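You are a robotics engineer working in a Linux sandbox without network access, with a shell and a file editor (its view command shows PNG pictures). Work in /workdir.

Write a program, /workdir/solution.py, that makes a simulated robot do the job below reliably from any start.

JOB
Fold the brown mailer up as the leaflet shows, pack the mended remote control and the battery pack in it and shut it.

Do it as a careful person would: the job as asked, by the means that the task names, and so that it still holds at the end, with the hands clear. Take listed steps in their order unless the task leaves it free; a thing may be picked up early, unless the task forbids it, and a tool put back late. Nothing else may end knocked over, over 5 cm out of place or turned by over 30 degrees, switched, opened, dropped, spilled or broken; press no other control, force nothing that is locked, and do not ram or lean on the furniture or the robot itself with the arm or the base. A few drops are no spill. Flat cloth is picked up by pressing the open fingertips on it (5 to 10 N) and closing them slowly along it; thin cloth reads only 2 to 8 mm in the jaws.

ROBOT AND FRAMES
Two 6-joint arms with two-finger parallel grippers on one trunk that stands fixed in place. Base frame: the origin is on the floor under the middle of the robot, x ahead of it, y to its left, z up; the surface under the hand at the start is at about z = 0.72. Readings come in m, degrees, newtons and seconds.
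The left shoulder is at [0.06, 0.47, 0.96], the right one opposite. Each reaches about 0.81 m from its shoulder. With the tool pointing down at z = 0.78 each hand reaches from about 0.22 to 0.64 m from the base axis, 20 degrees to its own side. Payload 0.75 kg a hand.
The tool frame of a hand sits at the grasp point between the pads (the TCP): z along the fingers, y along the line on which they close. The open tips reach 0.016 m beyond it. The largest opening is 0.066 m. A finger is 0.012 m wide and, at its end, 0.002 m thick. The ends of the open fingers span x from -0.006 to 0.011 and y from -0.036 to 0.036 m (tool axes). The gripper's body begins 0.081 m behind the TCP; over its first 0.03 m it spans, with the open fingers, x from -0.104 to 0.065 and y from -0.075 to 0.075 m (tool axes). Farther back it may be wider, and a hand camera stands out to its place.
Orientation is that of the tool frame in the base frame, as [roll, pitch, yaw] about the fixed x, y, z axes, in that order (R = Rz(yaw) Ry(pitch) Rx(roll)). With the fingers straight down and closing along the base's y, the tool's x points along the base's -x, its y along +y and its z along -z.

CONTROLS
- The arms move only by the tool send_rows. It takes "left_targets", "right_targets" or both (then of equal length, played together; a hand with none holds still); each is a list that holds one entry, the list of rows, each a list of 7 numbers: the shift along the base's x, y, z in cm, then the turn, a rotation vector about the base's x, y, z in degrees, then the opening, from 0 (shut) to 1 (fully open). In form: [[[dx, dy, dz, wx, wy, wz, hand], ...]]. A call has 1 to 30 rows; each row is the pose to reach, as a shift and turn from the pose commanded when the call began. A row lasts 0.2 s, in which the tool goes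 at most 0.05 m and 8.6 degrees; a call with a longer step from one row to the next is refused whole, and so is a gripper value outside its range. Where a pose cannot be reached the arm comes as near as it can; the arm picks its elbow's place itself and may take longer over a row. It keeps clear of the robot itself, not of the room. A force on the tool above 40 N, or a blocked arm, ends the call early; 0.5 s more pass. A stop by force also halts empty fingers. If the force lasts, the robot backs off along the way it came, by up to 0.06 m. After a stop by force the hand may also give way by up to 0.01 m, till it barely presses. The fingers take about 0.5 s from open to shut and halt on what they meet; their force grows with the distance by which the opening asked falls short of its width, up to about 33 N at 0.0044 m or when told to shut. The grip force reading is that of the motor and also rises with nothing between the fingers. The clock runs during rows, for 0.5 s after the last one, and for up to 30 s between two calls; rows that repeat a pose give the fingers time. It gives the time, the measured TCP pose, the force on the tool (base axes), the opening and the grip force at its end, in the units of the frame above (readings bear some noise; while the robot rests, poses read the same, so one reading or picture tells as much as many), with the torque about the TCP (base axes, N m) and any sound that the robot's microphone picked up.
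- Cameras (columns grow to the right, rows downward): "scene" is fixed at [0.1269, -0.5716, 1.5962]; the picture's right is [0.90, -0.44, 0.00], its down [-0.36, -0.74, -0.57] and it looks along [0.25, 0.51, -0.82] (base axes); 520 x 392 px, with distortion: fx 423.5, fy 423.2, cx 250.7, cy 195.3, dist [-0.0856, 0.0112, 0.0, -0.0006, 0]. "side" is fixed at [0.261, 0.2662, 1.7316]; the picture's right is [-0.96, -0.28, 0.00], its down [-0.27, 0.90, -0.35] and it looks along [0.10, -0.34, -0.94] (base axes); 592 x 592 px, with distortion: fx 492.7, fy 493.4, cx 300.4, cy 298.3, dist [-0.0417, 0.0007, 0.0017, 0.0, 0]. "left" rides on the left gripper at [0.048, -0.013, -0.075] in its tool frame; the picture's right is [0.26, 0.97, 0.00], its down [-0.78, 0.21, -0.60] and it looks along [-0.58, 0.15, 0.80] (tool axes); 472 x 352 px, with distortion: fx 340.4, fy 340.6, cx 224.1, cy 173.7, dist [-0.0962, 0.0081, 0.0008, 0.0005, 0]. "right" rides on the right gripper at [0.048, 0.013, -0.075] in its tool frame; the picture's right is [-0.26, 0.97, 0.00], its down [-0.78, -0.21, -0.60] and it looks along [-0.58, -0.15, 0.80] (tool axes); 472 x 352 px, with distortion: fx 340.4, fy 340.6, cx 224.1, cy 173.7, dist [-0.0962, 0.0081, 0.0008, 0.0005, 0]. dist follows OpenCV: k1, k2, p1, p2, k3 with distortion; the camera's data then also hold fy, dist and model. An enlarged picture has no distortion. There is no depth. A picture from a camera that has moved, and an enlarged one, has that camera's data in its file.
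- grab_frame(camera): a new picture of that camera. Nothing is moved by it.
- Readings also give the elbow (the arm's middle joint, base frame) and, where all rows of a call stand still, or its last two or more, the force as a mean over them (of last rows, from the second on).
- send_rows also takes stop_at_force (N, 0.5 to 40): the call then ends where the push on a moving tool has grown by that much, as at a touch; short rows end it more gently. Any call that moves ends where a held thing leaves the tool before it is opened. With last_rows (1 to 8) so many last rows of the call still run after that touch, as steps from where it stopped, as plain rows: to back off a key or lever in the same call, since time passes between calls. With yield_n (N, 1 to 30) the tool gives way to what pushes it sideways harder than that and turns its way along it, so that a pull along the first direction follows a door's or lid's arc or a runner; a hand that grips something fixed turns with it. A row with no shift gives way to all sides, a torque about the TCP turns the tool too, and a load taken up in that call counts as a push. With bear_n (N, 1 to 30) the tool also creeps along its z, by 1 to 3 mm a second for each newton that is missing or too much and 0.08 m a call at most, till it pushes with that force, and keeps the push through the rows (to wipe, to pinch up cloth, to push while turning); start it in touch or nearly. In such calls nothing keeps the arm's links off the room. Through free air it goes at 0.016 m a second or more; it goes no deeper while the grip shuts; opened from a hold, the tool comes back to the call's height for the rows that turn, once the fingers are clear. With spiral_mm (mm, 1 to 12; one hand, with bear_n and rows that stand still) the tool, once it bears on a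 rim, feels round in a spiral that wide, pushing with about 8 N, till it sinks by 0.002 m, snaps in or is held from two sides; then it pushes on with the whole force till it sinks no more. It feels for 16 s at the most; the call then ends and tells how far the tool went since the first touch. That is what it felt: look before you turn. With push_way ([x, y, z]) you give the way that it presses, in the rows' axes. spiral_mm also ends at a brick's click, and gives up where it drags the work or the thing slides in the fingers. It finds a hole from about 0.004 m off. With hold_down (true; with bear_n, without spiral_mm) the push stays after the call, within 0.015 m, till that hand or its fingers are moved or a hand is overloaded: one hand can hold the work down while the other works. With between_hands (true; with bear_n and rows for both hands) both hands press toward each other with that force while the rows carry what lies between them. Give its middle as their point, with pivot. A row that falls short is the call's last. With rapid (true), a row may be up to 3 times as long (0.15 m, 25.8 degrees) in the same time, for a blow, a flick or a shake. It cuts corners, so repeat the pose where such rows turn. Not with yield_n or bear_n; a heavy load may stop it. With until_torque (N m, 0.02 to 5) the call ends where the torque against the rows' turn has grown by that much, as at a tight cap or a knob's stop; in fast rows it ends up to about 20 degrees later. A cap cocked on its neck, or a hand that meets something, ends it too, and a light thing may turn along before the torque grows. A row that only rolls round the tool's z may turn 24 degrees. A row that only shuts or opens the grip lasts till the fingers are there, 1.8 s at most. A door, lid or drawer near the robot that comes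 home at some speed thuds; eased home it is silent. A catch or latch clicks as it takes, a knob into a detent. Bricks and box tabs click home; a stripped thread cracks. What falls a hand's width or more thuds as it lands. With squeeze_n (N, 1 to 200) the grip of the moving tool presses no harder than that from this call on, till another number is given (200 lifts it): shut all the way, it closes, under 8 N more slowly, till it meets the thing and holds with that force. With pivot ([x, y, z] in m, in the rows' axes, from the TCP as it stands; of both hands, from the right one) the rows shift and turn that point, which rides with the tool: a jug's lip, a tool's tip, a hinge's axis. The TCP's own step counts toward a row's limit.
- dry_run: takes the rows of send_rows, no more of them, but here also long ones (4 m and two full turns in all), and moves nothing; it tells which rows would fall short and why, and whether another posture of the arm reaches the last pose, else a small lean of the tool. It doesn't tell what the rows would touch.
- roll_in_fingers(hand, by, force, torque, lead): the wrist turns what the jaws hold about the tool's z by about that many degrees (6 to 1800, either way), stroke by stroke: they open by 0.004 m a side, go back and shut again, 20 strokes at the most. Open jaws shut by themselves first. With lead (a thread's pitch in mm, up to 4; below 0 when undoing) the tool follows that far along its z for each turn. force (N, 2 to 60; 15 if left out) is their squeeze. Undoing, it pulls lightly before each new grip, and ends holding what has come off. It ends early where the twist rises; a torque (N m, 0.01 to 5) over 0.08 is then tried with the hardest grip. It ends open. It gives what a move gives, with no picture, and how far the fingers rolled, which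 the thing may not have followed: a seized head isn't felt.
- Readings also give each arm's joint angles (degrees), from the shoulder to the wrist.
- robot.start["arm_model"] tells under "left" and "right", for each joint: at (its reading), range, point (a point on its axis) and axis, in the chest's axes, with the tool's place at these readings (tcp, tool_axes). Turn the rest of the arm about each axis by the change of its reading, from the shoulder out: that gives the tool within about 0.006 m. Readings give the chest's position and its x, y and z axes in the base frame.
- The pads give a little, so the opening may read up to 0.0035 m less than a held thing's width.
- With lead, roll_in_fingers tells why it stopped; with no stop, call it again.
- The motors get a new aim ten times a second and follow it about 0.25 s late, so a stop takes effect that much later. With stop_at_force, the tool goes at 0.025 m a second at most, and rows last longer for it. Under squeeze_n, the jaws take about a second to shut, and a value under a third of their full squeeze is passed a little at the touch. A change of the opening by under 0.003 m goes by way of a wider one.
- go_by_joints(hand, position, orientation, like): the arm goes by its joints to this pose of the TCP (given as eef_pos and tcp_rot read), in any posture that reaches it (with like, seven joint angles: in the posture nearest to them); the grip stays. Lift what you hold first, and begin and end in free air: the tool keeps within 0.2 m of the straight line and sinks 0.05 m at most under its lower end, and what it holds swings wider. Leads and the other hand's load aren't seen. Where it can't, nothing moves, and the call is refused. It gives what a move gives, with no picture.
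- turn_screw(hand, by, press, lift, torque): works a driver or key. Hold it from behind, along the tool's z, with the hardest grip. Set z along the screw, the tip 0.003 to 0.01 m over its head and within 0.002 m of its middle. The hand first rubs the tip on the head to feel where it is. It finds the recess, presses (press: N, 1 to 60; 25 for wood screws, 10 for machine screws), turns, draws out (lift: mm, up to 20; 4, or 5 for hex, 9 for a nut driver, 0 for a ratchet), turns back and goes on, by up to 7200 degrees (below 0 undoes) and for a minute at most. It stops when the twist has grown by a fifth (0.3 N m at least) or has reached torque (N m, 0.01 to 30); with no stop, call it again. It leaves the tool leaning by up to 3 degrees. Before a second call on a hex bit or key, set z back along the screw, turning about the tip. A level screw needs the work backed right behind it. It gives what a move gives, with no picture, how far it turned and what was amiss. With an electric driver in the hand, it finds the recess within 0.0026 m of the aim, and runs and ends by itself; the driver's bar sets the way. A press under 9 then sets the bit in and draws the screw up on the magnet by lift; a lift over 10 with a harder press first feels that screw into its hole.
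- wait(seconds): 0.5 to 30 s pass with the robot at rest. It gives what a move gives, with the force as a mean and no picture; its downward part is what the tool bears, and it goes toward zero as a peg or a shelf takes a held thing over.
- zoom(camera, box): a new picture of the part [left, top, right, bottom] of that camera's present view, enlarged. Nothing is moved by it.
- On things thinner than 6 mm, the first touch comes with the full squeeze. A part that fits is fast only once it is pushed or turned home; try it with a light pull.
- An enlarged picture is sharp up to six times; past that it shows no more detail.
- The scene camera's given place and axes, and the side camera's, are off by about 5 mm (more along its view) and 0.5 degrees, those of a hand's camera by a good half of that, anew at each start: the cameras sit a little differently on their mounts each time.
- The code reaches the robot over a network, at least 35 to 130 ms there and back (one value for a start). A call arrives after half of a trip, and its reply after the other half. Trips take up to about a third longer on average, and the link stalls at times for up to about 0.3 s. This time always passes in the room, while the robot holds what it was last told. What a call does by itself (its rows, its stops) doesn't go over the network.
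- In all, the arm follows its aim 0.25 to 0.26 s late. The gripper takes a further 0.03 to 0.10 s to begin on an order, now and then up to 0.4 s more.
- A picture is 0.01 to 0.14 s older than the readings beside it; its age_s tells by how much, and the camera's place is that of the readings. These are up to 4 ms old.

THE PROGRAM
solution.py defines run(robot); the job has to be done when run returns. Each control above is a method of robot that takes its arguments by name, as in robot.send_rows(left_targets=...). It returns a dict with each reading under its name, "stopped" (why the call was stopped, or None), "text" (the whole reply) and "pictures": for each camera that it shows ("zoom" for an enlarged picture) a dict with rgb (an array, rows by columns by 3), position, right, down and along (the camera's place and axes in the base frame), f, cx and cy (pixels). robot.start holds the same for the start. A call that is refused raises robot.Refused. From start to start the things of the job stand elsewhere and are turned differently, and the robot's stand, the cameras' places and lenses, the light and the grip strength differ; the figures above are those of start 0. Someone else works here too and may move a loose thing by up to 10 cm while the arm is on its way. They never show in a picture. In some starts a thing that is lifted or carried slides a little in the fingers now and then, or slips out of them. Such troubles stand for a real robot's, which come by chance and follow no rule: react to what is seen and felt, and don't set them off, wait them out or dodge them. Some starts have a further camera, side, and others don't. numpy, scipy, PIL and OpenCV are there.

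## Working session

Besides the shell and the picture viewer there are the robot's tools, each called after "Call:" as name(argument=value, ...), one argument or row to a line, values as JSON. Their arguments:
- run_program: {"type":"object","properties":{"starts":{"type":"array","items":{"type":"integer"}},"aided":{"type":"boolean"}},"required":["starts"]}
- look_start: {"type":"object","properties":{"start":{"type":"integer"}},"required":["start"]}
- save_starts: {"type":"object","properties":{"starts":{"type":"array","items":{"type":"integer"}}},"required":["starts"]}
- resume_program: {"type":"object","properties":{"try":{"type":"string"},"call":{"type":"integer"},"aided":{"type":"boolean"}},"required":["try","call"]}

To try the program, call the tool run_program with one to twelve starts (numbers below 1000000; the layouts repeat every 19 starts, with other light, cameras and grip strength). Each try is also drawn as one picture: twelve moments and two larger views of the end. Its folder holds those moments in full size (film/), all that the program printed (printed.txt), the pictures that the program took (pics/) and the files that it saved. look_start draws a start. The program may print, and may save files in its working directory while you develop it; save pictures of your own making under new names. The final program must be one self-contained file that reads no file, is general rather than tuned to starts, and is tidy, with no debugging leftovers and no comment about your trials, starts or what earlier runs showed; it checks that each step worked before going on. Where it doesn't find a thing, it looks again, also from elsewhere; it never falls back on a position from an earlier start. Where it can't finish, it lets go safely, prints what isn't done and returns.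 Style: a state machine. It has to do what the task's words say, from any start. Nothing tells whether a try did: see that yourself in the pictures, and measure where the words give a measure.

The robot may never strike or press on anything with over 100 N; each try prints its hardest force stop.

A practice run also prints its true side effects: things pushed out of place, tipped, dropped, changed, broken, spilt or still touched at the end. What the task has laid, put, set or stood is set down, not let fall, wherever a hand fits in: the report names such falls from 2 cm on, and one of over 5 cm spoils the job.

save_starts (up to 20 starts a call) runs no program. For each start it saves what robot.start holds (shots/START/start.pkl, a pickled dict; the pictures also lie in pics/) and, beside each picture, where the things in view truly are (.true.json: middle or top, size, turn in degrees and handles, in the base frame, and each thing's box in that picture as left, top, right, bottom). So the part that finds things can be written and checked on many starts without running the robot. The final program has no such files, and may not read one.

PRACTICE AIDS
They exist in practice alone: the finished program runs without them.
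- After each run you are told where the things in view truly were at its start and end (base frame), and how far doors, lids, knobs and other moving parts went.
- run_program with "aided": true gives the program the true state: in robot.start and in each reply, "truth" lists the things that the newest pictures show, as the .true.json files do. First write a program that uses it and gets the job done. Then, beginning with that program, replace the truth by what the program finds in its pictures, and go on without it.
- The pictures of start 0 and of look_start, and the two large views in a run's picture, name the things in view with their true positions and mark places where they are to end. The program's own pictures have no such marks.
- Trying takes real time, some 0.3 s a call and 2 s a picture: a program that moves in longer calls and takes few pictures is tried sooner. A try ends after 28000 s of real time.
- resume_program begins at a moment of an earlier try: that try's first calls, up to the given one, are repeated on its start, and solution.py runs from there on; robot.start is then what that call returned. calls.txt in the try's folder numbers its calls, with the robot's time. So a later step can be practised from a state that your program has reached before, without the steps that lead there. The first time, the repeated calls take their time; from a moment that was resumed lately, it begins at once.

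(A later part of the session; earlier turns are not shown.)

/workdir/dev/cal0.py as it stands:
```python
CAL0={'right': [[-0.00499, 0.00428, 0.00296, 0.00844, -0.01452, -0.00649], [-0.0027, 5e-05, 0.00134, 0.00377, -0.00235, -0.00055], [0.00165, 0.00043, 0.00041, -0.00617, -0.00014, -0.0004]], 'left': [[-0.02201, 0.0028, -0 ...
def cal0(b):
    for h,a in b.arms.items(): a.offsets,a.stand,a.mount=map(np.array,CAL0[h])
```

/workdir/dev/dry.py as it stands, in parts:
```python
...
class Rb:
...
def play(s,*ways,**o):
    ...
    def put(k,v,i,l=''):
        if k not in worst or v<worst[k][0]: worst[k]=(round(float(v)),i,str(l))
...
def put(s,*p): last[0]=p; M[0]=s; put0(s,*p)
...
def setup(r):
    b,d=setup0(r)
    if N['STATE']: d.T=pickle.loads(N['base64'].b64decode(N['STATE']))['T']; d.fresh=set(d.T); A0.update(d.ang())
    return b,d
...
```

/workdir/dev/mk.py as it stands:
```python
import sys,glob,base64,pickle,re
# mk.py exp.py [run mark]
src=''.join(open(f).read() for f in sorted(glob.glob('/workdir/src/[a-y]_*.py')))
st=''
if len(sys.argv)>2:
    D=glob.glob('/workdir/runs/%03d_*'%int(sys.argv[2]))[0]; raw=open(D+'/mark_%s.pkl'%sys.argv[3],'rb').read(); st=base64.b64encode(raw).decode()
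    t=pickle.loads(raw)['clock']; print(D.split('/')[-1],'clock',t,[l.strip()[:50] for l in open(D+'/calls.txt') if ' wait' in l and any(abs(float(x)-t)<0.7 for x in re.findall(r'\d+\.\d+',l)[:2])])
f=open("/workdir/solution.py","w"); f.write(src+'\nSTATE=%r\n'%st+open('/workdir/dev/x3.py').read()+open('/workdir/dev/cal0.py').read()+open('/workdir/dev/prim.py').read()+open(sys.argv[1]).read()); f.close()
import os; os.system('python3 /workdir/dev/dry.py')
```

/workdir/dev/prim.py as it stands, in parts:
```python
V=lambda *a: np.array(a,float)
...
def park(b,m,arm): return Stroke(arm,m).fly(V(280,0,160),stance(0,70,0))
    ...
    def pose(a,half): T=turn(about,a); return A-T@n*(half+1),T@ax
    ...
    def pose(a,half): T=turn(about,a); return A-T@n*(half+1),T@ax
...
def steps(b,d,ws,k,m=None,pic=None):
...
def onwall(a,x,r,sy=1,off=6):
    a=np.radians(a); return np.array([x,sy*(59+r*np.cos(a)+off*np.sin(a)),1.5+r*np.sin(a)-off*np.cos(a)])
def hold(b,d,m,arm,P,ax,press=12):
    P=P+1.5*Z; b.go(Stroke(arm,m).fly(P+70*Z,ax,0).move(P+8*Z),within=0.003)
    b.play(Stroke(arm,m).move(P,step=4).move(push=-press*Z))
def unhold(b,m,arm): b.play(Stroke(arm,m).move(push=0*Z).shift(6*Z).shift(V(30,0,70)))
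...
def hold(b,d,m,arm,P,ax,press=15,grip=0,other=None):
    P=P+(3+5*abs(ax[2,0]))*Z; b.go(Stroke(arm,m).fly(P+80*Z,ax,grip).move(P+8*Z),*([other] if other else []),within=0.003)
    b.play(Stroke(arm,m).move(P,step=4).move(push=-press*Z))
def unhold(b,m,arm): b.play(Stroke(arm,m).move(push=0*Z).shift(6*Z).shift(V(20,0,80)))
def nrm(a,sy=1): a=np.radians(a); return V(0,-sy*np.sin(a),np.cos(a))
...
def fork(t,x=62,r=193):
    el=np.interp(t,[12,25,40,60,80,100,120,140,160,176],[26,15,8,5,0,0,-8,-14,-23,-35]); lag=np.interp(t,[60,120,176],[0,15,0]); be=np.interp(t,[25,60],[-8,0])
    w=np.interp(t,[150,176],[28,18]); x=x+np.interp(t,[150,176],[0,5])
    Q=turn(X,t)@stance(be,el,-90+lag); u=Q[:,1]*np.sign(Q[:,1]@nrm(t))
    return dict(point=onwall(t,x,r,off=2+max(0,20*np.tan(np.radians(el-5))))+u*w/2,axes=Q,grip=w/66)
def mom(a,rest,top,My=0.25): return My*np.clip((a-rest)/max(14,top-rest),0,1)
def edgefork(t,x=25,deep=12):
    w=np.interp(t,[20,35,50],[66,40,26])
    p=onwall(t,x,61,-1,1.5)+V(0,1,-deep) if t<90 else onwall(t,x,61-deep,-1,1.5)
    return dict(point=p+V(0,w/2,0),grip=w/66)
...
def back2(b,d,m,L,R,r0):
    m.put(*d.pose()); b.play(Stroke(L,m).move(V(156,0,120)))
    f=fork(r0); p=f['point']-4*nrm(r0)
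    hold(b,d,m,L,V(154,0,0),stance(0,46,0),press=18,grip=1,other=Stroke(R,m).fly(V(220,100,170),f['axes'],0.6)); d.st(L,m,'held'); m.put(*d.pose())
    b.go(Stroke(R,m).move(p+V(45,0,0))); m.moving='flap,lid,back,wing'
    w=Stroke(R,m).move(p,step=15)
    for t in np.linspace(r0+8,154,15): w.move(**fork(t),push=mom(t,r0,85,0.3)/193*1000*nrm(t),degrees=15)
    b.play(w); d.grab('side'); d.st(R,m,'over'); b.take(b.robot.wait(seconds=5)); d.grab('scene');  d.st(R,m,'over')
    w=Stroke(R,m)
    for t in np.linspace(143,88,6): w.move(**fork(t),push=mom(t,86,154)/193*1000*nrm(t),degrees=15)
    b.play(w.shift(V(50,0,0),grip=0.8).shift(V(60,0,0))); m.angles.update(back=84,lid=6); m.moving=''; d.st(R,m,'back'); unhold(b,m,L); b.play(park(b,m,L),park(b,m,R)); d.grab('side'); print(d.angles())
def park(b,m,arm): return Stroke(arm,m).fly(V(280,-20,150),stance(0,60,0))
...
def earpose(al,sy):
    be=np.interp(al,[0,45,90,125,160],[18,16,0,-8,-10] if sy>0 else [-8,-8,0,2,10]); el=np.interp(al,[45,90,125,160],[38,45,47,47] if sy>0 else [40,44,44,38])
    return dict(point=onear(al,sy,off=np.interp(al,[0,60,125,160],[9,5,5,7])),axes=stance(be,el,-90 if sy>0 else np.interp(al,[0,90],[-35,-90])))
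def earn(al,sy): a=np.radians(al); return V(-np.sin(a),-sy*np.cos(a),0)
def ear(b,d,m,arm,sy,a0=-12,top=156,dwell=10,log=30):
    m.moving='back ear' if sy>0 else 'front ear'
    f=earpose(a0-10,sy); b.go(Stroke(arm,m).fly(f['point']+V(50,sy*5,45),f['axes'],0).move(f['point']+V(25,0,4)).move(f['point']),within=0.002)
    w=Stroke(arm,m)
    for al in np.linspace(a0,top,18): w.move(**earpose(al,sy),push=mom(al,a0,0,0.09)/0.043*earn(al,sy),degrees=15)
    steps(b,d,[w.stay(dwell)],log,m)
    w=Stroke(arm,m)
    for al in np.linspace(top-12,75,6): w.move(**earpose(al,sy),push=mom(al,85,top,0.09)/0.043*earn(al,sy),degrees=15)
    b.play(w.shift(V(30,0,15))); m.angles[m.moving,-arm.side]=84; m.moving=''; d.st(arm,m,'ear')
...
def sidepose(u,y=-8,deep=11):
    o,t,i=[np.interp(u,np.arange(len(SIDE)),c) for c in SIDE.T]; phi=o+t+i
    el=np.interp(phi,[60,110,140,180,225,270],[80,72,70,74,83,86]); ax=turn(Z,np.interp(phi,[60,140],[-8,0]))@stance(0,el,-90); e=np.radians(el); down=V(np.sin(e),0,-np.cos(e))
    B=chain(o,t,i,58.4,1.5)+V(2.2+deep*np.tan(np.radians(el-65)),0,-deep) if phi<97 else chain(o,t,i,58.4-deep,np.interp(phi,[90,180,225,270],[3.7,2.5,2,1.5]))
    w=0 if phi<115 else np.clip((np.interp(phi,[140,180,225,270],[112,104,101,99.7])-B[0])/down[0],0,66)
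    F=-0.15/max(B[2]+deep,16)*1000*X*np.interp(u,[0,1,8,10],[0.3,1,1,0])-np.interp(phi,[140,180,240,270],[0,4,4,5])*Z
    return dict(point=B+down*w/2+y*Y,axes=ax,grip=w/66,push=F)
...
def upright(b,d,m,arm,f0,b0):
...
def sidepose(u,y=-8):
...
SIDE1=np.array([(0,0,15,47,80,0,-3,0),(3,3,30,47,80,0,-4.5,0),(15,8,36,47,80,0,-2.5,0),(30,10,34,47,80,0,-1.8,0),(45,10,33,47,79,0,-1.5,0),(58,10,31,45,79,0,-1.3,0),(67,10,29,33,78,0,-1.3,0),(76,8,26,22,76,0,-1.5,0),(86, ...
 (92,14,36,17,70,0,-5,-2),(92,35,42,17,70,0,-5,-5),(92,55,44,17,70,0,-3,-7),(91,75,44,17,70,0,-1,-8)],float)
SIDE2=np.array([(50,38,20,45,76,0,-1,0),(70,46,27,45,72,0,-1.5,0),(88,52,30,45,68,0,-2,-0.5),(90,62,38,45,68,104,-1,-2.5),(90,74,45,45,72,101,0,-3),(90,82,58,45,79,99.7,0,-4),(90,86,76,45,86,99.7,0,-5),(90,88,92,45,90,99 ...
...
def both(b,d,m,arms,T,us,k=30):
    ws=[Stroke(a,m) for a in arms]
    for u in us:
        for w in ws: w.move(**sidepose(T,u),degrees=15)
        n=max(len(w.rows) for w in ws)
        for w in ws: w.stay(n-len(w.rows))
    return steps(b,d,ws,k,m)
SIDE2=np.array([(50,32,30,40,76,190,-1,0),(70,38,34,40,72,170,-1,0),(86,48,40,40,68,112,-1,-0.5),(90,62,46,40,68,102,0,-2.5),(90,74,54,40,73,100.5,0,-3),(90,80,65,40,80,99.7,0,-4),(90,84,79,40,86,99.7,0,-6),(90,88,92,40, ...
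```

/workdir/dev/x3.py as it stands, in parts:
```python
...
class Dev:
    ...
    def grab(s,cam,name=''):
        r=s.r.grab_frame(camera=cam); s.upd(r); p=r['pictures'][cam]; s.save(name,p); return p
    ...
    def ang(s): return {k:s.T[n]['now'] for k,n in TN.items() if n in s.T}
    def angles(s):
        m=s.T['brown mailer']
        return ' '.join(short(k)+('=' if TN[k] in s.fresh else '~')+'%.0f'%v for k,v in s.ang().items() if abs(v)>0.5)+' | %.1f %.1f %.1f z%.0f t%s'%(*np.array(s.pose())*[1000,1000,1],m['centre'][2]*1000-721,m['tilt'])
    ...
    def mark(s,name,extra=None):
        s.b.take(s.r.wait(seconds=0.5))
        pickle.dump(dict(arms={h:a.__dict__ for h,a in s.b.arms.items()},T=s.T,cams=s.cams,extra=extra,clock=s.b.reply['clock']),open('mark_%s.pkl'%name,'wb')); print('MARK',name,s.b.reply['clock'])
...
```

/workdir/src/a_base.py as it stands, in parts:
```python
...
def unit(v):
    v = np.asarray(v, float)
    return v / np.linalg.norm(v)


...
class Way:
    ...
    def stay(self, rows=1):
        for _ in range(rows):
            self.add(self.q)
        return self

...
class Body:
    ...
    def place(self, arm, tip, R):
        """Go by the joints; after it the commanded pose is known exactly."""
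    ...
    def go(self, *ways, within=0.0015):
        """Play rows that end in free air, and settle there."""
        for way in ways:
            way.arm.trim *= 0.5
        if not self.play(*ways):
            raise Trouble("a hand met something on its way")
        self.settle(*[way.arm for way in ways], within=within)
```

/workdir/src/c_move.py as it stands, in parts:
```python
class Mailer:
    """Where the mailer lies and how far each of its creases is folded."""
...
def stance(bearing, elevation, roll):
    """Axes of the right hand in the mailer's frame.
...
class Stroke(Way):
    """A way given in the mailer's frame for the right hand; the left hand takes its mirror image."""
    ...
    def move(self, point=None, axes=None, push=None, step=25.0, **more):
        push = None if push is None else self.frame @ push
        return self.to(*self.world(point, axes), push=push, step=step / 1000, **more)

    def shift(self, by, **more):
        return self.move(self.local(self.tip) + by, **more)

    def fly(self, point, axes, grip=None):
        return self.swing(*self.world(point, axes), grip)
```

```bash
cd /workdir
for f in e22 e23 e27 e29 e30 e31; do echo "# $f"; cat dev/$f.py; done; cat dev/geo.py
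```

```text
# e22
def run(robot):
    b,d=setup(robot); cal0(b); L,R=b.left,b.right; m=Mailer(*d.pose())
    H=V(-25,-20,3); HA=stance(10,48,-90)
    hold(b,d,m,L,H-3*Z,HA,press=18); d.st(L,m,'held'); m.put(*d.pose())
    f=fork(11); p=f['point']-4*Z
    b.go(Stroke(R,m).fly(p+V(45,0,70),f['axes'],28/66).move(p+V(36,0,4)))
    w=Stroke(R,m).move(p,step=12)
    for t in np.arange(16,96,6): w.move(**fork(t),push=moment(t,12,0.004)/193*1000*nrm(t),degrees=12)
    for t in (82,72,62): w.move(**fork(t),push=moment(t,42,0.004)/193*1000*nrm(t),degrees=15)
    b.play(w); d.st(R,m,'up')
    u,v=Stroke(L,m),Stroke(R,m); p0=np.array([*m.origin[:2],m.yaw]); goal=V(0.39,0,-90); n=8
    for k in range(1,n+1):
        m.put(*(p0+(goal-p0)*k/n)); p,Q=Stroke(L,m).world(H,HA); u.to(p,Q,push=10*(0.4*unit(p-u.tip)-Z))
        f=fork(62); v.to(*Stroke(R,m).world(f['point'],f['axes']))
    b.play(u,v); d.st(L,m,'dragged')
    b.play(Stroke(L,m).move(push=-10*Z),Stroke(R,m).move(**fork(46),push=0*Z,degrees=10))
    unhold(b,m,L); print(d.angles()); d.mark('d')
    m.put(*d.pose()); hold(b,d,m,L,V(154,0,0),stance(0,42,0),press=24,grip=1); d.st(L,m,'held'); m.put(*d.pose())
    w=Stroke(R,m)
    for t in np.linspace(54,174,16): w.move(**fork(t),push=moment(t,45,0.004)/193*1000*nrm(t),degrees=15)
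    steps(b,d,[w],4,m); d.grab('side'); d.grab('scene')
    w=Stroke(R,m)
    for t in np.linspace(165,88,9): w.move(**fork(t),push=moment(t,86,0.004)/193*1000*nrm(t),degrees=15)
    b.play(w.shift(V(60,0,0))); d.st(R,m,'back'); unhold(b,m,L); b.play(park(b,m,L),park(b,m,R)); d.grab('side'); print(d.angles()); d.mark('e')
# e23
def run(robot):
    b,d=setup(robot); cal0(b); L,R=b.left,b.right; m=Mailer(*d.pose())
    hold(b,d,m,L,V(156,0,0),stance(0,42,0),press=22,grip=1); d.st(L,m,'held'); m.put(*d.pose())
    w=Stroke(R,m)
    for t in np.linspace(54,140,12): w.move(**fork(t),push=mom(t,45,95)/193*1000*nrm(t),degrees=15)
    b.play(w); d.st(R,m,'over')
    ax=stance(28,50,0)
    b.play(Stroke(L,m).move(push=0*Z).shift(6*Z).shift(V(30,20,60),grip=0).move(V(150,75,90),ax).move(onwall(133,25,46,off=30)).move(onwall(133,25,46,off=12))); d.st(L,m,'above'); d.grab('scene')
    u,v=Stroke(L,m),Stroke(R,m)
    for t in np.linspace(134,174,9):
        u.move(onwall(t,25,46,off=5.5),push=0.33/46*1000*(nrm(t)-Z)/2,degrees=15); v.move(**fork(min(t+4,164)),push=0*Z,degrees=15)
        n=max(len(u.rows),len(v.rows)); u.stay(n-len(u.rows)); v.stay(n-len(v.rows))
    steps(b,d,[u,v],4,m); d.grab('side'); d.grab('scene')
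    u,v=Stroke(L,m),Stroke(R,m)
    u.move(onwall(155,25,46,off=12),push=0*Z).move(onwall(140,25,46,off=40)).move(V(120,110,110)); v.move(**fork(157)).move(**fork(148))
    b.play(u,v); d.st(R,m,'off')
    w=Stroke(R,m)
    for t in np.linspace(138,90,6): w.move(**fork(t),push=mom(t,88,172)/193*1000*nrm(t),degrees=15)
    b.play(w.shift(V(60,0,0))); d.st(R,m,'back'); b.play(park(b,m,L),park(b,m,R)); d.grab('side'); print(d.angles()); d.mark('e')
# e27
def run(robot):
    b,d=setup(robot); cal0(b); L,R=b.left,b.right; m=Mailer(*d.pose())
    b.play(Stroke(R,m).shift(V(70,0,0)).move(V(170,80,150)),Stroke(L,m).shift(V(130,0,20))); m.angles['back']=34
    pinch3(b,d,m,R,V(70,-120,0),Y,stance(0,80,0))
    front(b,d,m,L,R,d.ang()['front']); back2(b,d,m,L,R,d.ang()['back']); d.mark('e')
    m.put(*d.pose()); ear(b,d,m,R,1,log=6); d.grab('scene'); ear(b,d,m,R,-1,log=6); d.grab('scene'); d.grab('side'); print(d.angles())
    unhold(b,m,L); hold(b,d,m,R,V(154,0,0),stance(0,46,0),press=18,grip=1); m.put(*d.pose())
    ear(b,d,m,L,1); ear(b,d,m,L,-1); unhold(b,m,R); b.play(park(b,m,L),park(b,m,R)); d.grab('scene'); d.grab('side'); print(d.angles()); d.mark('f')
# e29
def run(robot):
    b,d=setup(robot); cal0(b); L,R=b.left,b.right; m=Mailer(*d.pose()); m.angles.update(lid=12)
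    hold(b,d,m,R,V(154,0,0),stance(0,46,0),press=18,grip=1); m.put(*d.pose())
    upright(b,d,m,L,60,74); unhold(b,m,R); b.play(park(b,m,L),park(b,m,R)); d.grab('scene'); d.grab('side'); print(d.angles()); d.mark('g')
# e30
def run(robot):
    b,d=setup(robot); cal0(b); L,R=b.left,b.right; m=Mailer(*d.pose()); m.angles['back']=83; arms=(R,L)
    d.angles0=d.angles; d.angles=lambda:' '.join(w for w in d.angles0().split() if w[:2] in('Ro','Rt','Ri','Lo','Lt','Li') or w[:3] in ('Rbe','Rfe') or w[0] in 'z')
    m.moving='inner,top,outer'; f=sidepose(SIDE1,0)
    b.go(*[Stroke(a,m).fly(f['point']+V(10,0,60),f['axes'],0).move(f['point']+V(6,0,0)) for a in arms])
    both(b,d,m,arms,SIDE1,np.arange(0,8.1,0.5)); both(b,d,m,arms,SIDE1,np.arange(8.5,12.1,0.5),2)
    f=sidepose(SIDE2,0)
    b.play(*[Stroke(a,m).move(V(92,-8,80),push=0*Z).move(V(120,-8,85)).move(f['point']+V(22,0,-8)).move(f['point']+V(12,0,0),f['axes']) for a in arms]); d.st(R,m,'rest'); d.mark('h')
    if both(b,d,m,arms,SIDE2,np.arange(0,7.1,0.5),2):
        b.play(*[Stroke(a,m).move(grip=0).stay(4) for a in arms]); d.st(R,m,'pinch'); d.st(L,m,'pinch')
    b.play(*[Stroke(a,m).move(grip=0.5,push=0*Z).shift(-8*X).stay() for a in arms]); print(d.angles0()); d.mark('i')
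# e31
def run(robot):
    b,d=setup(robot); cal0(b); L,R=b.left,b.right; m=Mailer(*d.pose()); m.angles['back']=83; arms=(R,L)
    d.angles0=d.angles; d.angles=lambda:' '.join(w for w in d.angles0().split() if w[:2] in('Ro','Rt','Ri','Lo','Lt','Li','fr') or w[:3] in ('Rbe','Rfe') or w[0] in 'z')
    m.moving='inner,top,outer'; f=sidepose(SIDE2,0)
    b.play(*[Stroke(a,m).shift(V(30,0,-7),grip=1).stay().move(f['point']+V(10,0,0),f['axes']) for a in arms]); d.st(R,m,'rest')
    if both(b,d,m,arms,SIDE2,np.arange(0,7.1,0.5),2):
        b.play(*[Stroke(a,m).move(grip=0).stay(4) for a in arms]); d.st(R,m,'pinch'); d.st(L,m,'pinch')
    b.play(*[Stroke(a,m).move(grip=0.5,push=0*Z).shift(-8*X).stay() for a in arms]); print(d.angles0()); d.mark('i')
exec(open('/workdir/src/a_base.py').read()); exec(open('/workdir/src/b_model.py').read())
import pickle
np.set_printoptions(precision=1,suppress=True,linewidth=170)
_S=pickle.load(open('/workdir/shots/0/start.pkl','rb'))
ARM={1:Arm('right',_S),-1:Arm('left',_S)}
def boxpts(x,y,h,st=9):
    xs,ys,hs=[np.linspace(a,b,max(2,int(abs(b-a)/st)+2)) for a,b in (x,y,h)]
    G=np.stack(np.meshgrid(xs,ys,hs,indexing='ij'),-1); m=np.ones(G.shape[:3],bool); m[1:-1,1:-1,1:-1]=False
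    return G[m]
_HP={}
def handpts(w,s=1):
    # tool frame, origin tip midpoint, mm ; returns pts, labels
    k=(round(w),s)
    if k in _HP: return _HP[k]
    P=[];L=[]
    for f in (1,-1):
        for h in [0,3,6,10,14,18,23,28,34,40,46,52,59,66,74,82,90]:
            hw=5+0.354*min(h,66); a=w/2+0.096*min(h,66); b=w/2+2+0.466*min(h,80)
            for x in np.linspace(-hw,hw,int(hw/4)+2):
                for y in (a,b): P.append([x,f*y,-h]); L.append('tip' if h<=10 else 'fing')
            for y in np.linspace(a,b,int((b-a)/6)+2)[1:-1]:
                for x in (-hw,hw): P.append([x,f*y,-h]); L.append('tip' if h<=10 else 'fing')
    for nm,x,y,h in (('rail',(-27,23),(-72,72),(97,122)),('body',(-32,28),(-32,32),(122,235)),('cam',(25,63),(13*s-20,13*s+20),(88,112)),('d405',(-106,-27),(-23,23),(95,140))):
        B=boxpts(x,y,h); B[:,2]*=-1; P+=B.tolist(); L+=[nm]*len(B)
    _HP[k]=np.array(P),np.array(L); return _HP[k]
def polyd(p,poly):
    a=np.array(poly,float); b=np.roll(a,-1,0); e=b-a; d=p[:,None]-a[None]
    t=np.clip((d*e).sum(2)/((e*e).sum(1)+1e-9),0,1); dist=np.linalg.norm(d-t[...,None]*e,axis=2).min(1)
    cr=((a[None,:,1]>p[:,None,1])!=(b[None,:,1]>p[:,None,1]))&(p[:,None,0]<a[None,:,0]+(p[:,None,1]-a[None,:,1])*e[None,:,0]/(e[None,:,1]+1e-12))
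    return np.where(cr.sum(1)%2==1,-dist,dist)
def W(pose,p): return np.array([pose[0],pose[1],TABLE])+(np.asarray(p)@turn(Z,pose[2]).T)/1000
POSE=(0.345,0,-90)
def cloud(s,tip,R,w,pose=None):
    pose=pose or POSE; P,L=handpts(w,s); P=P@R.T+tip
    B=turn(Z,pose[2]); arm=ARM[s]; q=arm.joints_for(W(pose,tip),B@R); room=arm.room(W(pose,tip),B@R)
    if q is not None:
        pts=arm.chain(q)[2]; e,wr=[(B.T@(v-W(pose,[0,0,0])))*1000 for v in (pts[2],pts[3])]
        ax=unit(wr-e); n1=unit(np.cross(ax,Z)); n2=np.cross(ax,n1)
        F=np.array([e+(wr-e)*t+28*(np.cos(a)*n1+np.sin(a)*n2) for t in np.linspace(0.3,1,12) for a in np.arange(6)*1.047])
        P=np.vstack([P,F]); L=np.r_[L,['fore']*len(F)]
    return P,L,room,q
def clear(s,tip,R,w,ang,pose=None,lim=12,skip=('tip',),other=None):
    pose=pose or POSE; P,L,room,q=cloud(s,np.array(tip,float),R,w,pose); out={}
    keep=~np.isin(L,skip); P=P[keep]; L=L[keep]
    def put(n,d):
        i=d.argmin()
        if d[i]<lim: out[n]=(round(float(d[i])),str(L[i]))
    put('table',np.where(L=='fing',P[:,2]+8,P[:,2]))
    Wp=W(pose,P); put('slab',np.maximum(Wp[:,0]-0.18,Wp[:,2]-0.84)*1000)
    for n,(Rp,t) in panel_frames(ang).items():
        if abs(Rp[2,2]-1)<1e-6: continue
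        p=(P-t)@Rp; m=np.abs(p[:,2]-1.5)<lim+2
        if m.any():
            d=np.full(len(P),99.); sd=polyd(p[m,:2],PANELS[n][3]); dz=p[m,2]-1.5
            d[m]=np.hypot(np.maximum(sd,0),dz)-1.5
            near=(np.abs(dz)<5)&(sd<0)
            if (dz[near]>0).any() and (dz[near]<0).any(): d[np.where(m)[0][near]]=sd[near]
            put(n if isinstance(n,str) else n[0]+'%+d'%n[1],d)
    if other is not None:
        from scipy.spatial import cKDTree
        put('hand',cKDTree(other).query(P)[0]-8)
    return room,out,(None if q is None else np.degrees(q).round())
def hand(s,az,el,roll=0):
    # az from own side toward the lid; roll 0: D405 on top; +90: D405 toward the lid
    R=turn(Z,az)@turn(Y,-el)@turn(X,-roll)@tool_axes(-X,-Y)
    if s<0: M=np.diag([-1.,1,1]); R=M@R@np.diag([1.,-1,1])
    return R
if False:
    print(hand(1,0,0,0),hand(1,0,90,90),hand(-1,0,30,90))
def cost_of(room,out,soft={},want=8):
    c=max(0,14-room)**2*0.5
    for n,(d,l) in out.items():
        w=soft.get(n,1.0); c+=w*min(max(0,want-d),40)**2*0.2
    return c
def dp(s,frames,azs,els,rolls,soft={},pose=None,wturn=0.01,show=True):
    # frames: list of (tipfun(R)->tip, w, ang, other)
    G=[(a,e,r) for a in azs for e in els for r in rolls]; Rs=np.array([hand(s,*g) for g in G])
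    tr=np.einsum('aij,bij->ab',Rs,Rs); D=np.degrees(np.arccos(np.clip((tr-1)/2,-1,1)))**2*wturn
    acc=None; back=[]; info=[]
    for tip,w,ang,*o in frames:
        res=[clear(s,tip(R) if callable(tip) else tip,R,w,ang,pose,other=o[0] if o else None) for R in Rs]; info.append(res)
        c=np.array([cost_of(r[0],r[1],soft) for r in res])
        if acc is None: acc=c
        else: M=acc[:,None]+D; back.append(M.argmin(0)); acc=M.min(0)+c
    k=[int(acc.argmin())]
    for b in back[::-1]: k.append(int(b[k[-1]]))
    k=k[::-1]
    for i,j in enumerate(k): print(G[j],'room %.0f'%info[i][j][0],info[i][j][1],info[i][j][2])
    print('cost',acc.min()); return [G[j] for j in k]
def onwall(a,x,r,sy=1,off=6):
    a=np.radians(a); return np.array([x,sy*(59+r*np.cos(a)+off*np.sin(a)),1.5+r*np.sin(a)-off*np.cos(a)])
def best(s,tips,azs,els,rolls,w,angs,other=None,pose=None,n=6,skipf=False):
    res=[]
    for tip in tips:
        for g in [(a,e,r) for a in azs for e in els for r in rolls]:
            R=hand(s,*g); t=np.array(tip,float)*[s,1,1]; out={}
            if ARM[s].room(W(pose or POSE,t),turn(Z,(pose or POSE)[2])@R)<10: continue
            for i,ang in enumerate(angs):
                room,o,q=clear(s,t,R,w,ang,pose,lim=25,other=other if i==0 else None)
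                for k,v in o.items():
                    if k=='table' and v[1]=='fing': continue
                    if k not in out or v[0]<out[k][0]: out[k]=v
            res.append((min([v[0] for v in out.values()]+[25]),round(room),tip,g,out,q))
    res.sort(key=lambda r:(-r[0],-r[1]))
    for r in res[:n]: print(*r)
```

```bash
cd /workdir; cat >> dev/prim.py <<'E'
def front3(b,d,m,R,F=18,T=2):
    m.moving='front'; ax=stance(-13,60,0); p=edgefork(74)['point']-3*Y
    b.go(Stroke(R,m).fly(V(150,-45,120),ax,26/66).move(p+V(20,0,50)).move(p))
    w=Stroke(R,m)
    for t in np.linspace(82,150,9): w.move(**edgefork(t,deep=9),push=mom(t,82,150,0.3)/52*1000*nrm(t,-1))
    b.play(w.move(push=F*unit(V(0,0.3,-1))).stay(int(T*5))); d.st(R,m,'press')
    w=Stroke(R,m)
    for t in np.linspace(148,84,8): w.move(**edgefork(t,deep=9),push=mom(t,88,150)/52*1000*nrm(t,-1))
    b.play(w.move(p,push=0*Z).shift(V(20,0,50)).shift(V(80,0,30))); m.angles['front']=86; m.moving=''; print('front',d.angles())
def pair(u,v): n=max(len(u.rows),len(v.rows)); u.stay(n-len(u.rows)); v.stay(n-len(v.rows))
def back3(b,d,m,L,R,r0,F=18):
    m.put(*d.pose()); f=fork(r0); p=f['point']-4*nrm(r0)
    b.go(Stroke(R,m).fly(V(220,100,170),f['axes'],0.6).move(p+V(45,0,0))); m.moving='flap,lid,back,wing'
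    w=Stroke(R,m).move(p,step=15)
    for t in np.linspace(r0+8,140,8): w.move(**fork(t),push=mom(t,r0,140,0.3)/193*1000*nrm(t),degrees=15)
    b.play(w); d.st(R,m,'over'); m.put(*d.pose())
    ax=stance(28,50,0)
    b.play(Stroke(L,m).move(push=0*Z).shift(6*Z).shift(V(30,20,60),grip=0).move(V(150,75,90),ax).move(onwall(130,25,48,off=30)).move(onwall(130,25,48,off=10))); d.st(L,m,'above')
    u,v=Stroke(L,m),Stroke(R,m)
    for t in np.linspace(132,150,5):
        u.move(onwall(t,25,48,off=5.5),push=0.3/48*1000*(nrm(t)-Z)/2,degrees=15); v.move(**fork(t+6),push=0*Z,degrees=15); pair(u,v)
    u.move(push=F*unit(V(0,-0.3,-1))).stay(10); b.play(u,v); d.st(L,m,'press'); d.grab('side')
    u,v=Stroke(L,m),Stroke(R,m)
    u.move(onwall(148,25,48,off=6),push=-5*Z).move(onwall(140,25,48,off=12),push=0*Z).move(onwall(130,25,48,off=40)).move(V(120,110,110)); v.move(**fork(154)).move(**fork(148)).move(**fork(140))
    b.play(u,v); d.st(R,m,'off')
    w=Stroke(R,m)
    for t in np.linspace(132,88,6): w.move(**fork(t),push=mom(t,88,150)/193*1000*nrm(t),degrees=15)
    b.play(w.shift(V(50,0,0),grip=0.8).shift(V(60,0,0))); m.angles.update(back=86,lid=8); m.moving=''; d.st(R,m,'back')
def ear(b,d,m,arm,sy,a0=-12,top=142,dwell=5,log=30):
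    m.moving='back ear' if sy>0 else 'front ear'
    f=earpose(a0-10,sy); b.go(Stroke(arm,m).fly(f['point']+V(50,sy*5,45),f['axes'],0).move(f['point']+V(25,0,4)).move(f['point']),within=0.002)
    w=Stroke(arm,m)
    for al in np.linspace(a0,top,16): w.move(**earpose(al,sy),push=mom(al,a0,0,0.09)/0.043*earn(al,sy),degrees=15)
    steps(b,d,[w.stay(dwell)],log,m)
    w=Stroke(arm,m)
    for al in np.linspace(top-12,66,6): w.move(**earpose(al,sy),push=mom(al,78,top,0.09)/0.043*earn(al,sy),degrees=15)
    b.play(w.shift(V(30,0,15))); m.angles[m.moving,-arm.side]=78; m.moving=''; d.st(arm,m,'ear')
E
cat > dev/e33.py <<'E'
def run(robot):
    b,d=setup(robot); cal0(b); L,R=b.left,b.right; m=Mailer(*d.pose()); m.angles.update(back=82,lid=10)
    d.angles0=d.angles; d.angles=lambda:' '.join(w for w in d.angles0().split() if w[:2] in('fr','ba','Rf','Lf','Rb','Lb','li') or w[0] in 'z3')
    front3(b,d,m,R); back3(b,d,m,L,R,81); 
    hold(b,d,m,L,V(154,0,0),stance(0,46,0),press=18,grip=1); d.mark('e'); m.put(*d.pose())
    ear(b,d,m,R,1); ear(b,d,m,R,-1)
    unhold(b,m,L); hold(b,d,m,R,V(154,0,0),stance(0,46,0),press=18,grip=1); m.put(*d.pose())
    ear(b,d,m,L,1); ear(b,d,m,L,-1); d.grab('side'); print(d.angles()); A=d.ang(); m.put(*d.pose())
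    upright(b,d,m,L,min(A['front'],84) if A['front']>50 else 60,min(A['back'],84)); unhold(b,m,R); b.play(park(b,m,L),park(b,m,R)); d.grab('side'); print(d.angles0()); d.mark('g')
E
python3 dev/mk.py dev/e33.py 42 e
```

```text
line [801, 766] of 20 {'r:lid': (5, 19, 'rail')}
line [801, 769] of 16 {'r:lid': (6, 0, 'rail')}
line [802, 600, 318] of 9 {'l:Lw': (7, 0, 'fing')}
line [803, 791, 318] of 9 {'rslab': (1, 4, 'rail')}
line [804, 600, 318] of 23 {'r:Ri': (3, 0, 'fing')}
line [806, 707, 318] of 33 {'lroom': (5, 32, '[ -25.   65.   59.  -67.   77. -153.]')}
line [806, 710] of 12 {'lroom': (7, 0, '[ -25.   63.   61.  -67.   77. -152.]'), 'l:lid': (3, 11, 'fing'), 'l:Lw': (3, 11, 'fing')}
line [806, 711] of 8 {'lroom': (5, 0, '[ -25.   65.   59.  -67.   77. -153.]')}
dry ok, about 119 s
042_start0 clock 178.8 ['85 178.8 s wait']
```

Call:
resume_program(
  try="042_start0",
  call=85,
  aided=true,
)

```text
start 0: the program ran to its end; ended at 314 s after 52 calls; force stops 0; side effects: none; picture: runs/052_start0/film.png
truly, at the start (base frame, m): brown mailer middle [0.339, 0.045, 0.721], turned -97.0 degrees; mended remote control middle [0.27, -0.321, 0.728], turned -86.0 degrees; brown mailer inside top [0.343, 0.044, 0.723], turned -97.0 degrees; battery pack middle [0.475, -0.362, 0.728], turned -88.0 degrees; brown mailer back wall middle [0.428, 0.034, 0.721], turned to -0.0 degrees (shut 90.0, open 0.0); brown mailer front wall middle [0.25, 0.055, 0.721], turned to 0.0 degrees (shut 90.0, open 0.0); brown mailer left outer wall middle [0.354, 0.173, 0.721], turned to -0.0 degrees (shut 90.0, open 0.0); brown mailer right outer wall middle [0.324, -0.083, 0.721], turned to -0.0 degrees (shut 90.0, open 0.0); brown mailer left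 back ear middle [0.441, 0.155, 0.721], turned to 0.0 degrees (shut 90.0, open 0.0); brown mailer right back ear middle [0.412, -0.086, 0.721], turned to 0.0 degrees (shut 90.0, open 0.0); brown mailer left front ear middle [0.265, 0.175, 0.721], turned to -0.0 degrees (shut 90.0, open 0.0); brown mailer left wall top middle [0.358, 0.206, 0.721], turned to 0.0 degrees (shut 90.0, open 0.0); brown mailer right front ear middle [0.237, -0.065, 0.721], turned to -0.0 degrees (shut 90.0, open 0.0); brown mailer lid middle [0.515, 0.024, 0.721], turned to -0.0 degrees (shut 90.0, open 0.0); brown mailer right wall top middle [0.32, -0.117, 0.721], turned to 0.0 degrees (shut 90.0, open 0.0); brown mailer right inner wall middle [0.316, -0.15, 0.721], turned to 0.0 degrees (shut 90.0, open 0.0)
truly, at the end (base frame, m): brown mailer middle [0.376, -0.008, 0.722], turned -93.0 degrees; mended remote control middle [0.27, -0.321, 0.728], turned -86.0 degrees; brown mailer inside top [0.38, -0.008, 0.723], turned -93.0 degrees; battery pack middle [0.475, -0.362, 0.728], turned -88.0 degrees; brown mailer left inner wall middle [0.385, 0.187, 0.729], turned to 14.8 degrees (shut 90.0, open 0.0); brown mailer right inner wall middle [0.368, -0.203, 0.728], turned to 11.2 degrees (shut 90.0, open 0.0); brown mailer left lid wing middle [0.439, 0.099, 0.84], turned to 0.2 degrees (shut 90.0, open 0.0); brown mailer right lid wing middle [0.43, -0.12, 0.84], turned to -1.0 degrees (shut 90.0, open 0.0); brown mailer left wall top middle [0.384, 0.155, 0.722], turned to -0.4 degrees (shut 90.0, open 0.0); brown mailer right wall top middle [0.369, -0.171, 0.722], turned to 1.3 degrees (shut 90.0, open 0.0); brown mailer left outer wall middle [0.382, 0.121, 0.722], turned to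 0.0 degrees (shut 90.0, open 0.0); brown mailer left front ear middle [0.345, 0.095, 0.753], turned to 75.7 degrees (shut 90.0, open 0.0); brown mailer right front ear middle [0.336, -0.108, 0.753], turned to 75.9 degrees (shut 90.0, open 0.0); brown mailer right outer wall middle [0.371, -0.137, 0.722], turned to -0.0 degrees (shut 90.0, open 0.0); brown mailer left back ear middle [0.417, 0.091, 0.753], turned to 77.8 degrees (shut 90.0, open 0.0); brown mailer right back ear middle [0.408, -0.11, 0.753], turned to 77.0 degrees (shut 90.0, open 0.0)
truly, parts that move: brown mailer back wall turns from 90 (shut) to 0 (open) degrees: -0 at the start, -0 to 145.1 on the way, 92.3 at the end; brown mailer front wall turns from 90 (shut) to 0 (open) degrees: 0 at the start, 0 to 147.1 on the way, 85.1 at the end; brown mailer left outer wall turns from 90 (shut) to 0 (open) degrees: -0 at the start, -0.2 to 0.2 on the way, 0 at the end; brown mailer right outer wall turns from 90 (shut) to 0 (open) degrees: -0 at the start, -0.2 to 0.1 on the way, -0 at the end; brown mailer left back ear turns from 90 (shut) to 0 (open) degrees: 0 at the start, -18.9 to 146.9 on the way, 77.8 at the end; brown mailer right back ear turns from 90 (shut) to 0 (open) degrees: 0 at the start, -6.3 to 145.7 on the way, 77 at the end; brown mailer left front ear turns from 90 (shut) to 0 (open) degrees: -0 at the start, -23.2 to 143.3 on the way, 75.7 at the end; brown mailer left wall top turns from 90 (shut) to 0 (open) degrees: 0 at the start, -0.4 to 1.3 on the way, -0.4 at the end
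=-8 Rbe~-1 Lfe=-8 Lbe=-1 388.7 z1
above l tip [23.1 36.2 45.9] miss [-1.9  0.4  1.2] F [-5.   6.1 -2.4] op 0.0 | front=85 back=132 lid=14 Rfe=-8 Rbe=-1 Lfe=-8 Lbe=-1 388.3 z1
press l tip [27.4 19.1 30. ] miss [ 2.4 -1.1 -0.2] F [-4.8  8.9 14.4] op 0.0 | front=84 back=145 lid=14 Rfe=-8 Rbe~-1 Lfe=-8 Lbe=-18 383.4 z0
off r tip [ 65.6 -96.8 120.2] miss [0.2 1.1 1.8] F [-0.4  0.3 -2.2] op 28.3 | front=84 back~145 lid=15 Rfe=-8 Rbe=-6 Lfe~-8 Lbe=-6 382.8 z1
back r tip [173.8  54.6 197.4] miss [1.8 0.7 0.9] F [-0.7  3.5 -2.7] op 53.2 | front~84 back=85 lid=11 Rfe~-8 Rbe=-6 Lfe~-8 Lbe=-6 378.4 z0
MARK e 221.6
  0 r tip [64.7 31.6 14.5] miss [-0.1  3.8  1.5] F [ 2.8 -3.5  1.8] op 0.1 | front=84 back=80 lid~11 Rfe=-8 Rbe=146 Lfe=-8 Lbe=-6 378.6 z1
ear r tip [147.5  20.1  28.1] miss [ 0.4 -1.7  0.1] F [-1.3  2.  -2.6] op 0.1 | front~84 back~80 lid~11 Rfe=-8 Rbe=77 Lfe=-8 Lbe=-6 378.5 z1
  0 r tip [ 64.3 -30.8  14.3] miss [-0.5 -3.   1.3] F [ 2.9 -0.4  2.4] op 0.1 | front=81 back=80 lid~11 Rfe=143 Rbe=77 Lfe=-8 Lbe=-6 378.7 z1
ear r tip [148.2 -20.9  26.8] miss [ 1.1  0.8 -1.2] F [-1.2  1.8 -3.3] op 0.1 | front~81 back~80 lid~11 Rfe=76 Rbe=77 Lfe=-8 Lbe=-6 378.7 z1
  0 l tip [63.1 29.2 12.5] miss [-1.7  1.4 -0.5] F [ 2.6 -3.5  1.7] op 0.2 | front=81 back=81 lid~11 Rfe=76 Rbe=77 Lfe=-8 Lbe=147 378.9 z1
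ear l tip [146.9  23.   27.4] miss [-0.2  1.3 -0.6] F [-2.3  3.7 -3.5] op 0.2 | front~81 back~81 lid~11 Rfe=76 Rbe=77 Lfe=-8 Lbe=78 379.3 z1
  0 l tip [ 64.2 -30.9   9.7] miss [-0.6 -3.1 -3.3] F [ 3.  -2.3  1.8] op 0.2 | front=81 back=80 lid~11 Rfe=76 Rbe=77 Lfe=143 Lbe=78 379.3 z1
ear l tip [149.7 -19.1  26.5] miss [ 2.6  2.6 -1.5] F [-1.8  2.2 -3.9] op 0.2 | front~81 back~80 lid~11 Rfe=76 Rbe=77 Lfe=76 Lbe=78 379.3 z1
front~81 back~80 lid~11 Rfe=76 Rbe=77 Lfe=76 Lbe=78 379.3 z1
front in l tip [ 25.7 -41.7  48.5] miss [ 0.7 -0.5 -1.9] F [ 4.3 -6.9  2.6] op 30.5 | front=92 back=80 lid=10 Rfe=76 Rbe=77 Lfe=76 Lbe=78 379.9 z1
front off l tip [ 49.8 -57.6 107.5] miss [-0.2  0.8 -1. ] F [-3.9  2.8 -1.3] op 36.6 | front=85 back~80 lid=10 Rfe=76 Rbe=77 Lfe=76 Lbe=78 380.0 z1
back in l tip [77.9 60.6 43.3] miss [-0.1  0.  -0.6] F [-2.   7.1 -2.9] op 0.3 | front~85 back=92 lid=10 Rfe=76 Rbe=77 Lfe=76 Lbe=78 376.8 z1
back off l tip [201.7 113.2  74.7] miss [ 1.7  3.2 -0.3] F [-0.5  6.6 -3.6] op 0.3 | front=85 back~92 lid~10 Rfe=76 Rbe=77 Lfe~76 Lbe=78 376.7 z1
front~85 back~92 lid~10 flap~1 Rfe=76 Rbe=77 Rw=-1 Rt=1 Ri=11 Lfe=76 Lbe=78 Li=15 | 376.5 -8.0 -92.6 z1 t0
MARK g 313.5
```

```bash
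cd /workdir
cat > dev/e34.py <<'E'
def resync(b,arms):
    for a in arms:
        if a.lost: b.place(a,*a.pose())
def run(robot):
    b,d=setup(robot); cal0(b); L,R=b.left,b.right; d.grab('scene'); m=Mailer(*d.pose()); m.angles['back']=85; arms=(R,L); print(d.angles())
    d.angles0=d.angles; d.angles=lambda:' '.join(w for w in d.angles0().split() if w[:2] in('Ro','Rt','Ri','Lo','Lt','Li','fr','ba') or w[0] in 'z')
    m.moving='inner,top,outer'; f=sidepose(SIDE1,0)
    b.go(*[Stroke(a,m).fly(f['point']+V(10,0,60),f['axes'],0).move(f['point']+V(6,0,0)) for a in arms])
    both(b,d,m,arms,SIDE1,np.arange(0,12.1,0.5))
    f=sidepose(SIDE2,0)
    b.play(*[Stroke(a,m).move(V(92,-8,80),push=0*Z).move(V(120,-8,85)).move(V(140,-8,80)).move(f['point']+V(20,0,-6),grip=1).stay().move(f['point']+V(10,0,0),f['axes']) for a in arms]); d.st(R,m,'rest'); print(d.angles0()); d.mark('h')
    if both(b,d,m,arms,SIDE2,np.arange(0,7.1,0.5),2):
        b.play(*[Stroke(a,m).move(grip=0).stay(4) for a in arms]); d.st(R,m,'pinch'); d.st(L,m,'pinch')
    d.grab('side')
    b.play(*[Stroke(a,m).move(grip=0.5,push=0*Z).shift(-8*X).stay() for a in arms]); print(d.angles0()); d.mark('i')
E
python3 dev/mk.py dev/e34.py 52 g
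```

```text
line [806, 759, 547] of 25 {'l:Lw': (3, 23, 'cam'), 'r:Rw': (3, 21, 'cam')}
line [808] of 10 {'r:Rw': (3, 0, 'cam'), 'lroom': (0, 6, '[-33.  24. 110. -32.  39. 175.]'), 'l:Lw': (3, 0, 'cam')}
line [809, 759, 547] of 2 {'r:Rw': (5, 1, 'cam'), 'l:Lw': (5, 1, 'cam')}
line [809, 759, 547] of 2 {'r:Rw': (4, 1, 'cam'), 'l:Lw': (3, 0, 'cam')}
line [809, 759, 547] of 2 {'r:Rfe': (3, 0, 'fing'), 'r:Rw': (4, 0, 'cam'), 'l:Lfe': (3, 0, 'fing'), 'l:Lw': (4, 1, 'cam')}
line [809, 759, 547] of 2 {'r:Rfe': (3, 1, 'fing'), 'r:Rbe': (7, 1, 'fing'), 'r:Rw': (5, 1, 'cam'), 'l:Lfe': (3, 1, 'fing'), 'l:Lbe': (7, 1, 'fing'), 'l:Lw': (4, 0, 'cam')}
line [809, 759, 547] of 2 {'r:Rfe': (3, 1, 'fing'), 'r:Rbe': (7, 1, 'fing'), 'r:Rw': (5, 1, 'cam'), 'l:Lfe': (3, 1, 'fing'), 'l:Lbe': (7, 0, 'fing'), 'l:Lw': (5, 1, 'cam')}
line [809, 759, 547] of 2 {'r:lid': (5, 1, 'cam'), 'r:Rfe': (3, 0, 'fing'), 'r:Rbe': (6, 1, 'fing'), 'r:Rw': (5, 0, 'cam'), 'l:lid': (5, 1, 'cam'), 'l:Lfe': (3, 1, 'fing'), 'l:Lbe': (6, 1, 'fing'), 'l:Lw': (5, 0, 'cam')}
line [809, 759, 547] of 1 {'r:lid': (5, 0, 'cam'), 'r:Rfe': (3, 0, 'fing'), 'r:Rbe': (6, 0, 'fing'), 'r:Rw': (5, 0, 'cam'), 'l:lid': (5, 0, 'cam'), 'l:Lfe': (3, 0, 'fing'), 'l:Lbe': (6, 0, 'fing'), 'l:Lw': (5, 0, 'cam')}
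line [810] of 5 {'r:lid': (5, 0, 'cam'), 'r:Rfe': (3, 4, 'fing'), 'r:Rbe': (6, 0, 'fing'), 'r:Rw': (5, 0, 'cam'), 'l:lid': (5, 0, 'cam'), 'l:Lfe': (3, 4, 'fing'), 'l:Lbe': (6, 4, 'fing'), 'l:Lw': (5, 0, 'cam')}
line [812] of 3 {'r:lid': (5, 0, 'cam'), 'r:Rfe': (3, 2, 'fing'), 'r:Rbe': (6, 1, 'fing'), 'r:Rw': (5, 0, 'cam'), 'l:lid': (5, 0, 'cam'), 'l:Lfe': (3, 2, 'fing'), 'l:Lbe': (6, 2, 'fing'), 'l:Lw': (5, 0, 'cam')}
dry ok, about 22 s
052_start0 clock 313.5 ['137 313.5 s wait']
```

```bash
cd /workdir; sed -i "s/.move(V(120,-8,85)).move(V(140,-8,80))/.move(V(120,-8,85),f['axes']).move(V(140,-8,80))/" dev/e34.py; python3 dev/mk.py dev/e34.py 52 g | grep -v Rfe
```

```text
line [806, 759, 547] of 25 {'l:Lw': (3, 23, 'cam'), 'r:Rw': (3, 21, 'cam')}
line [808] of 9 {'r:Rw': (3, 0, 'cam'), 'l:Lw': (3, 0, 'cam')}
line [809, 759, 547] of 2 {'r:Rw': (5, 1, 'cam'), 'l:Lw': (5, 1, 'cam')}
line [809, 759, 547] of 2 {'r:Rw': (4, 1, 'cam'), 'l:Lw': (3, 0, 'cam')}
dry ok, about 21 s
052_start0 clock 313.5 ['137 313.5 s wait']
```

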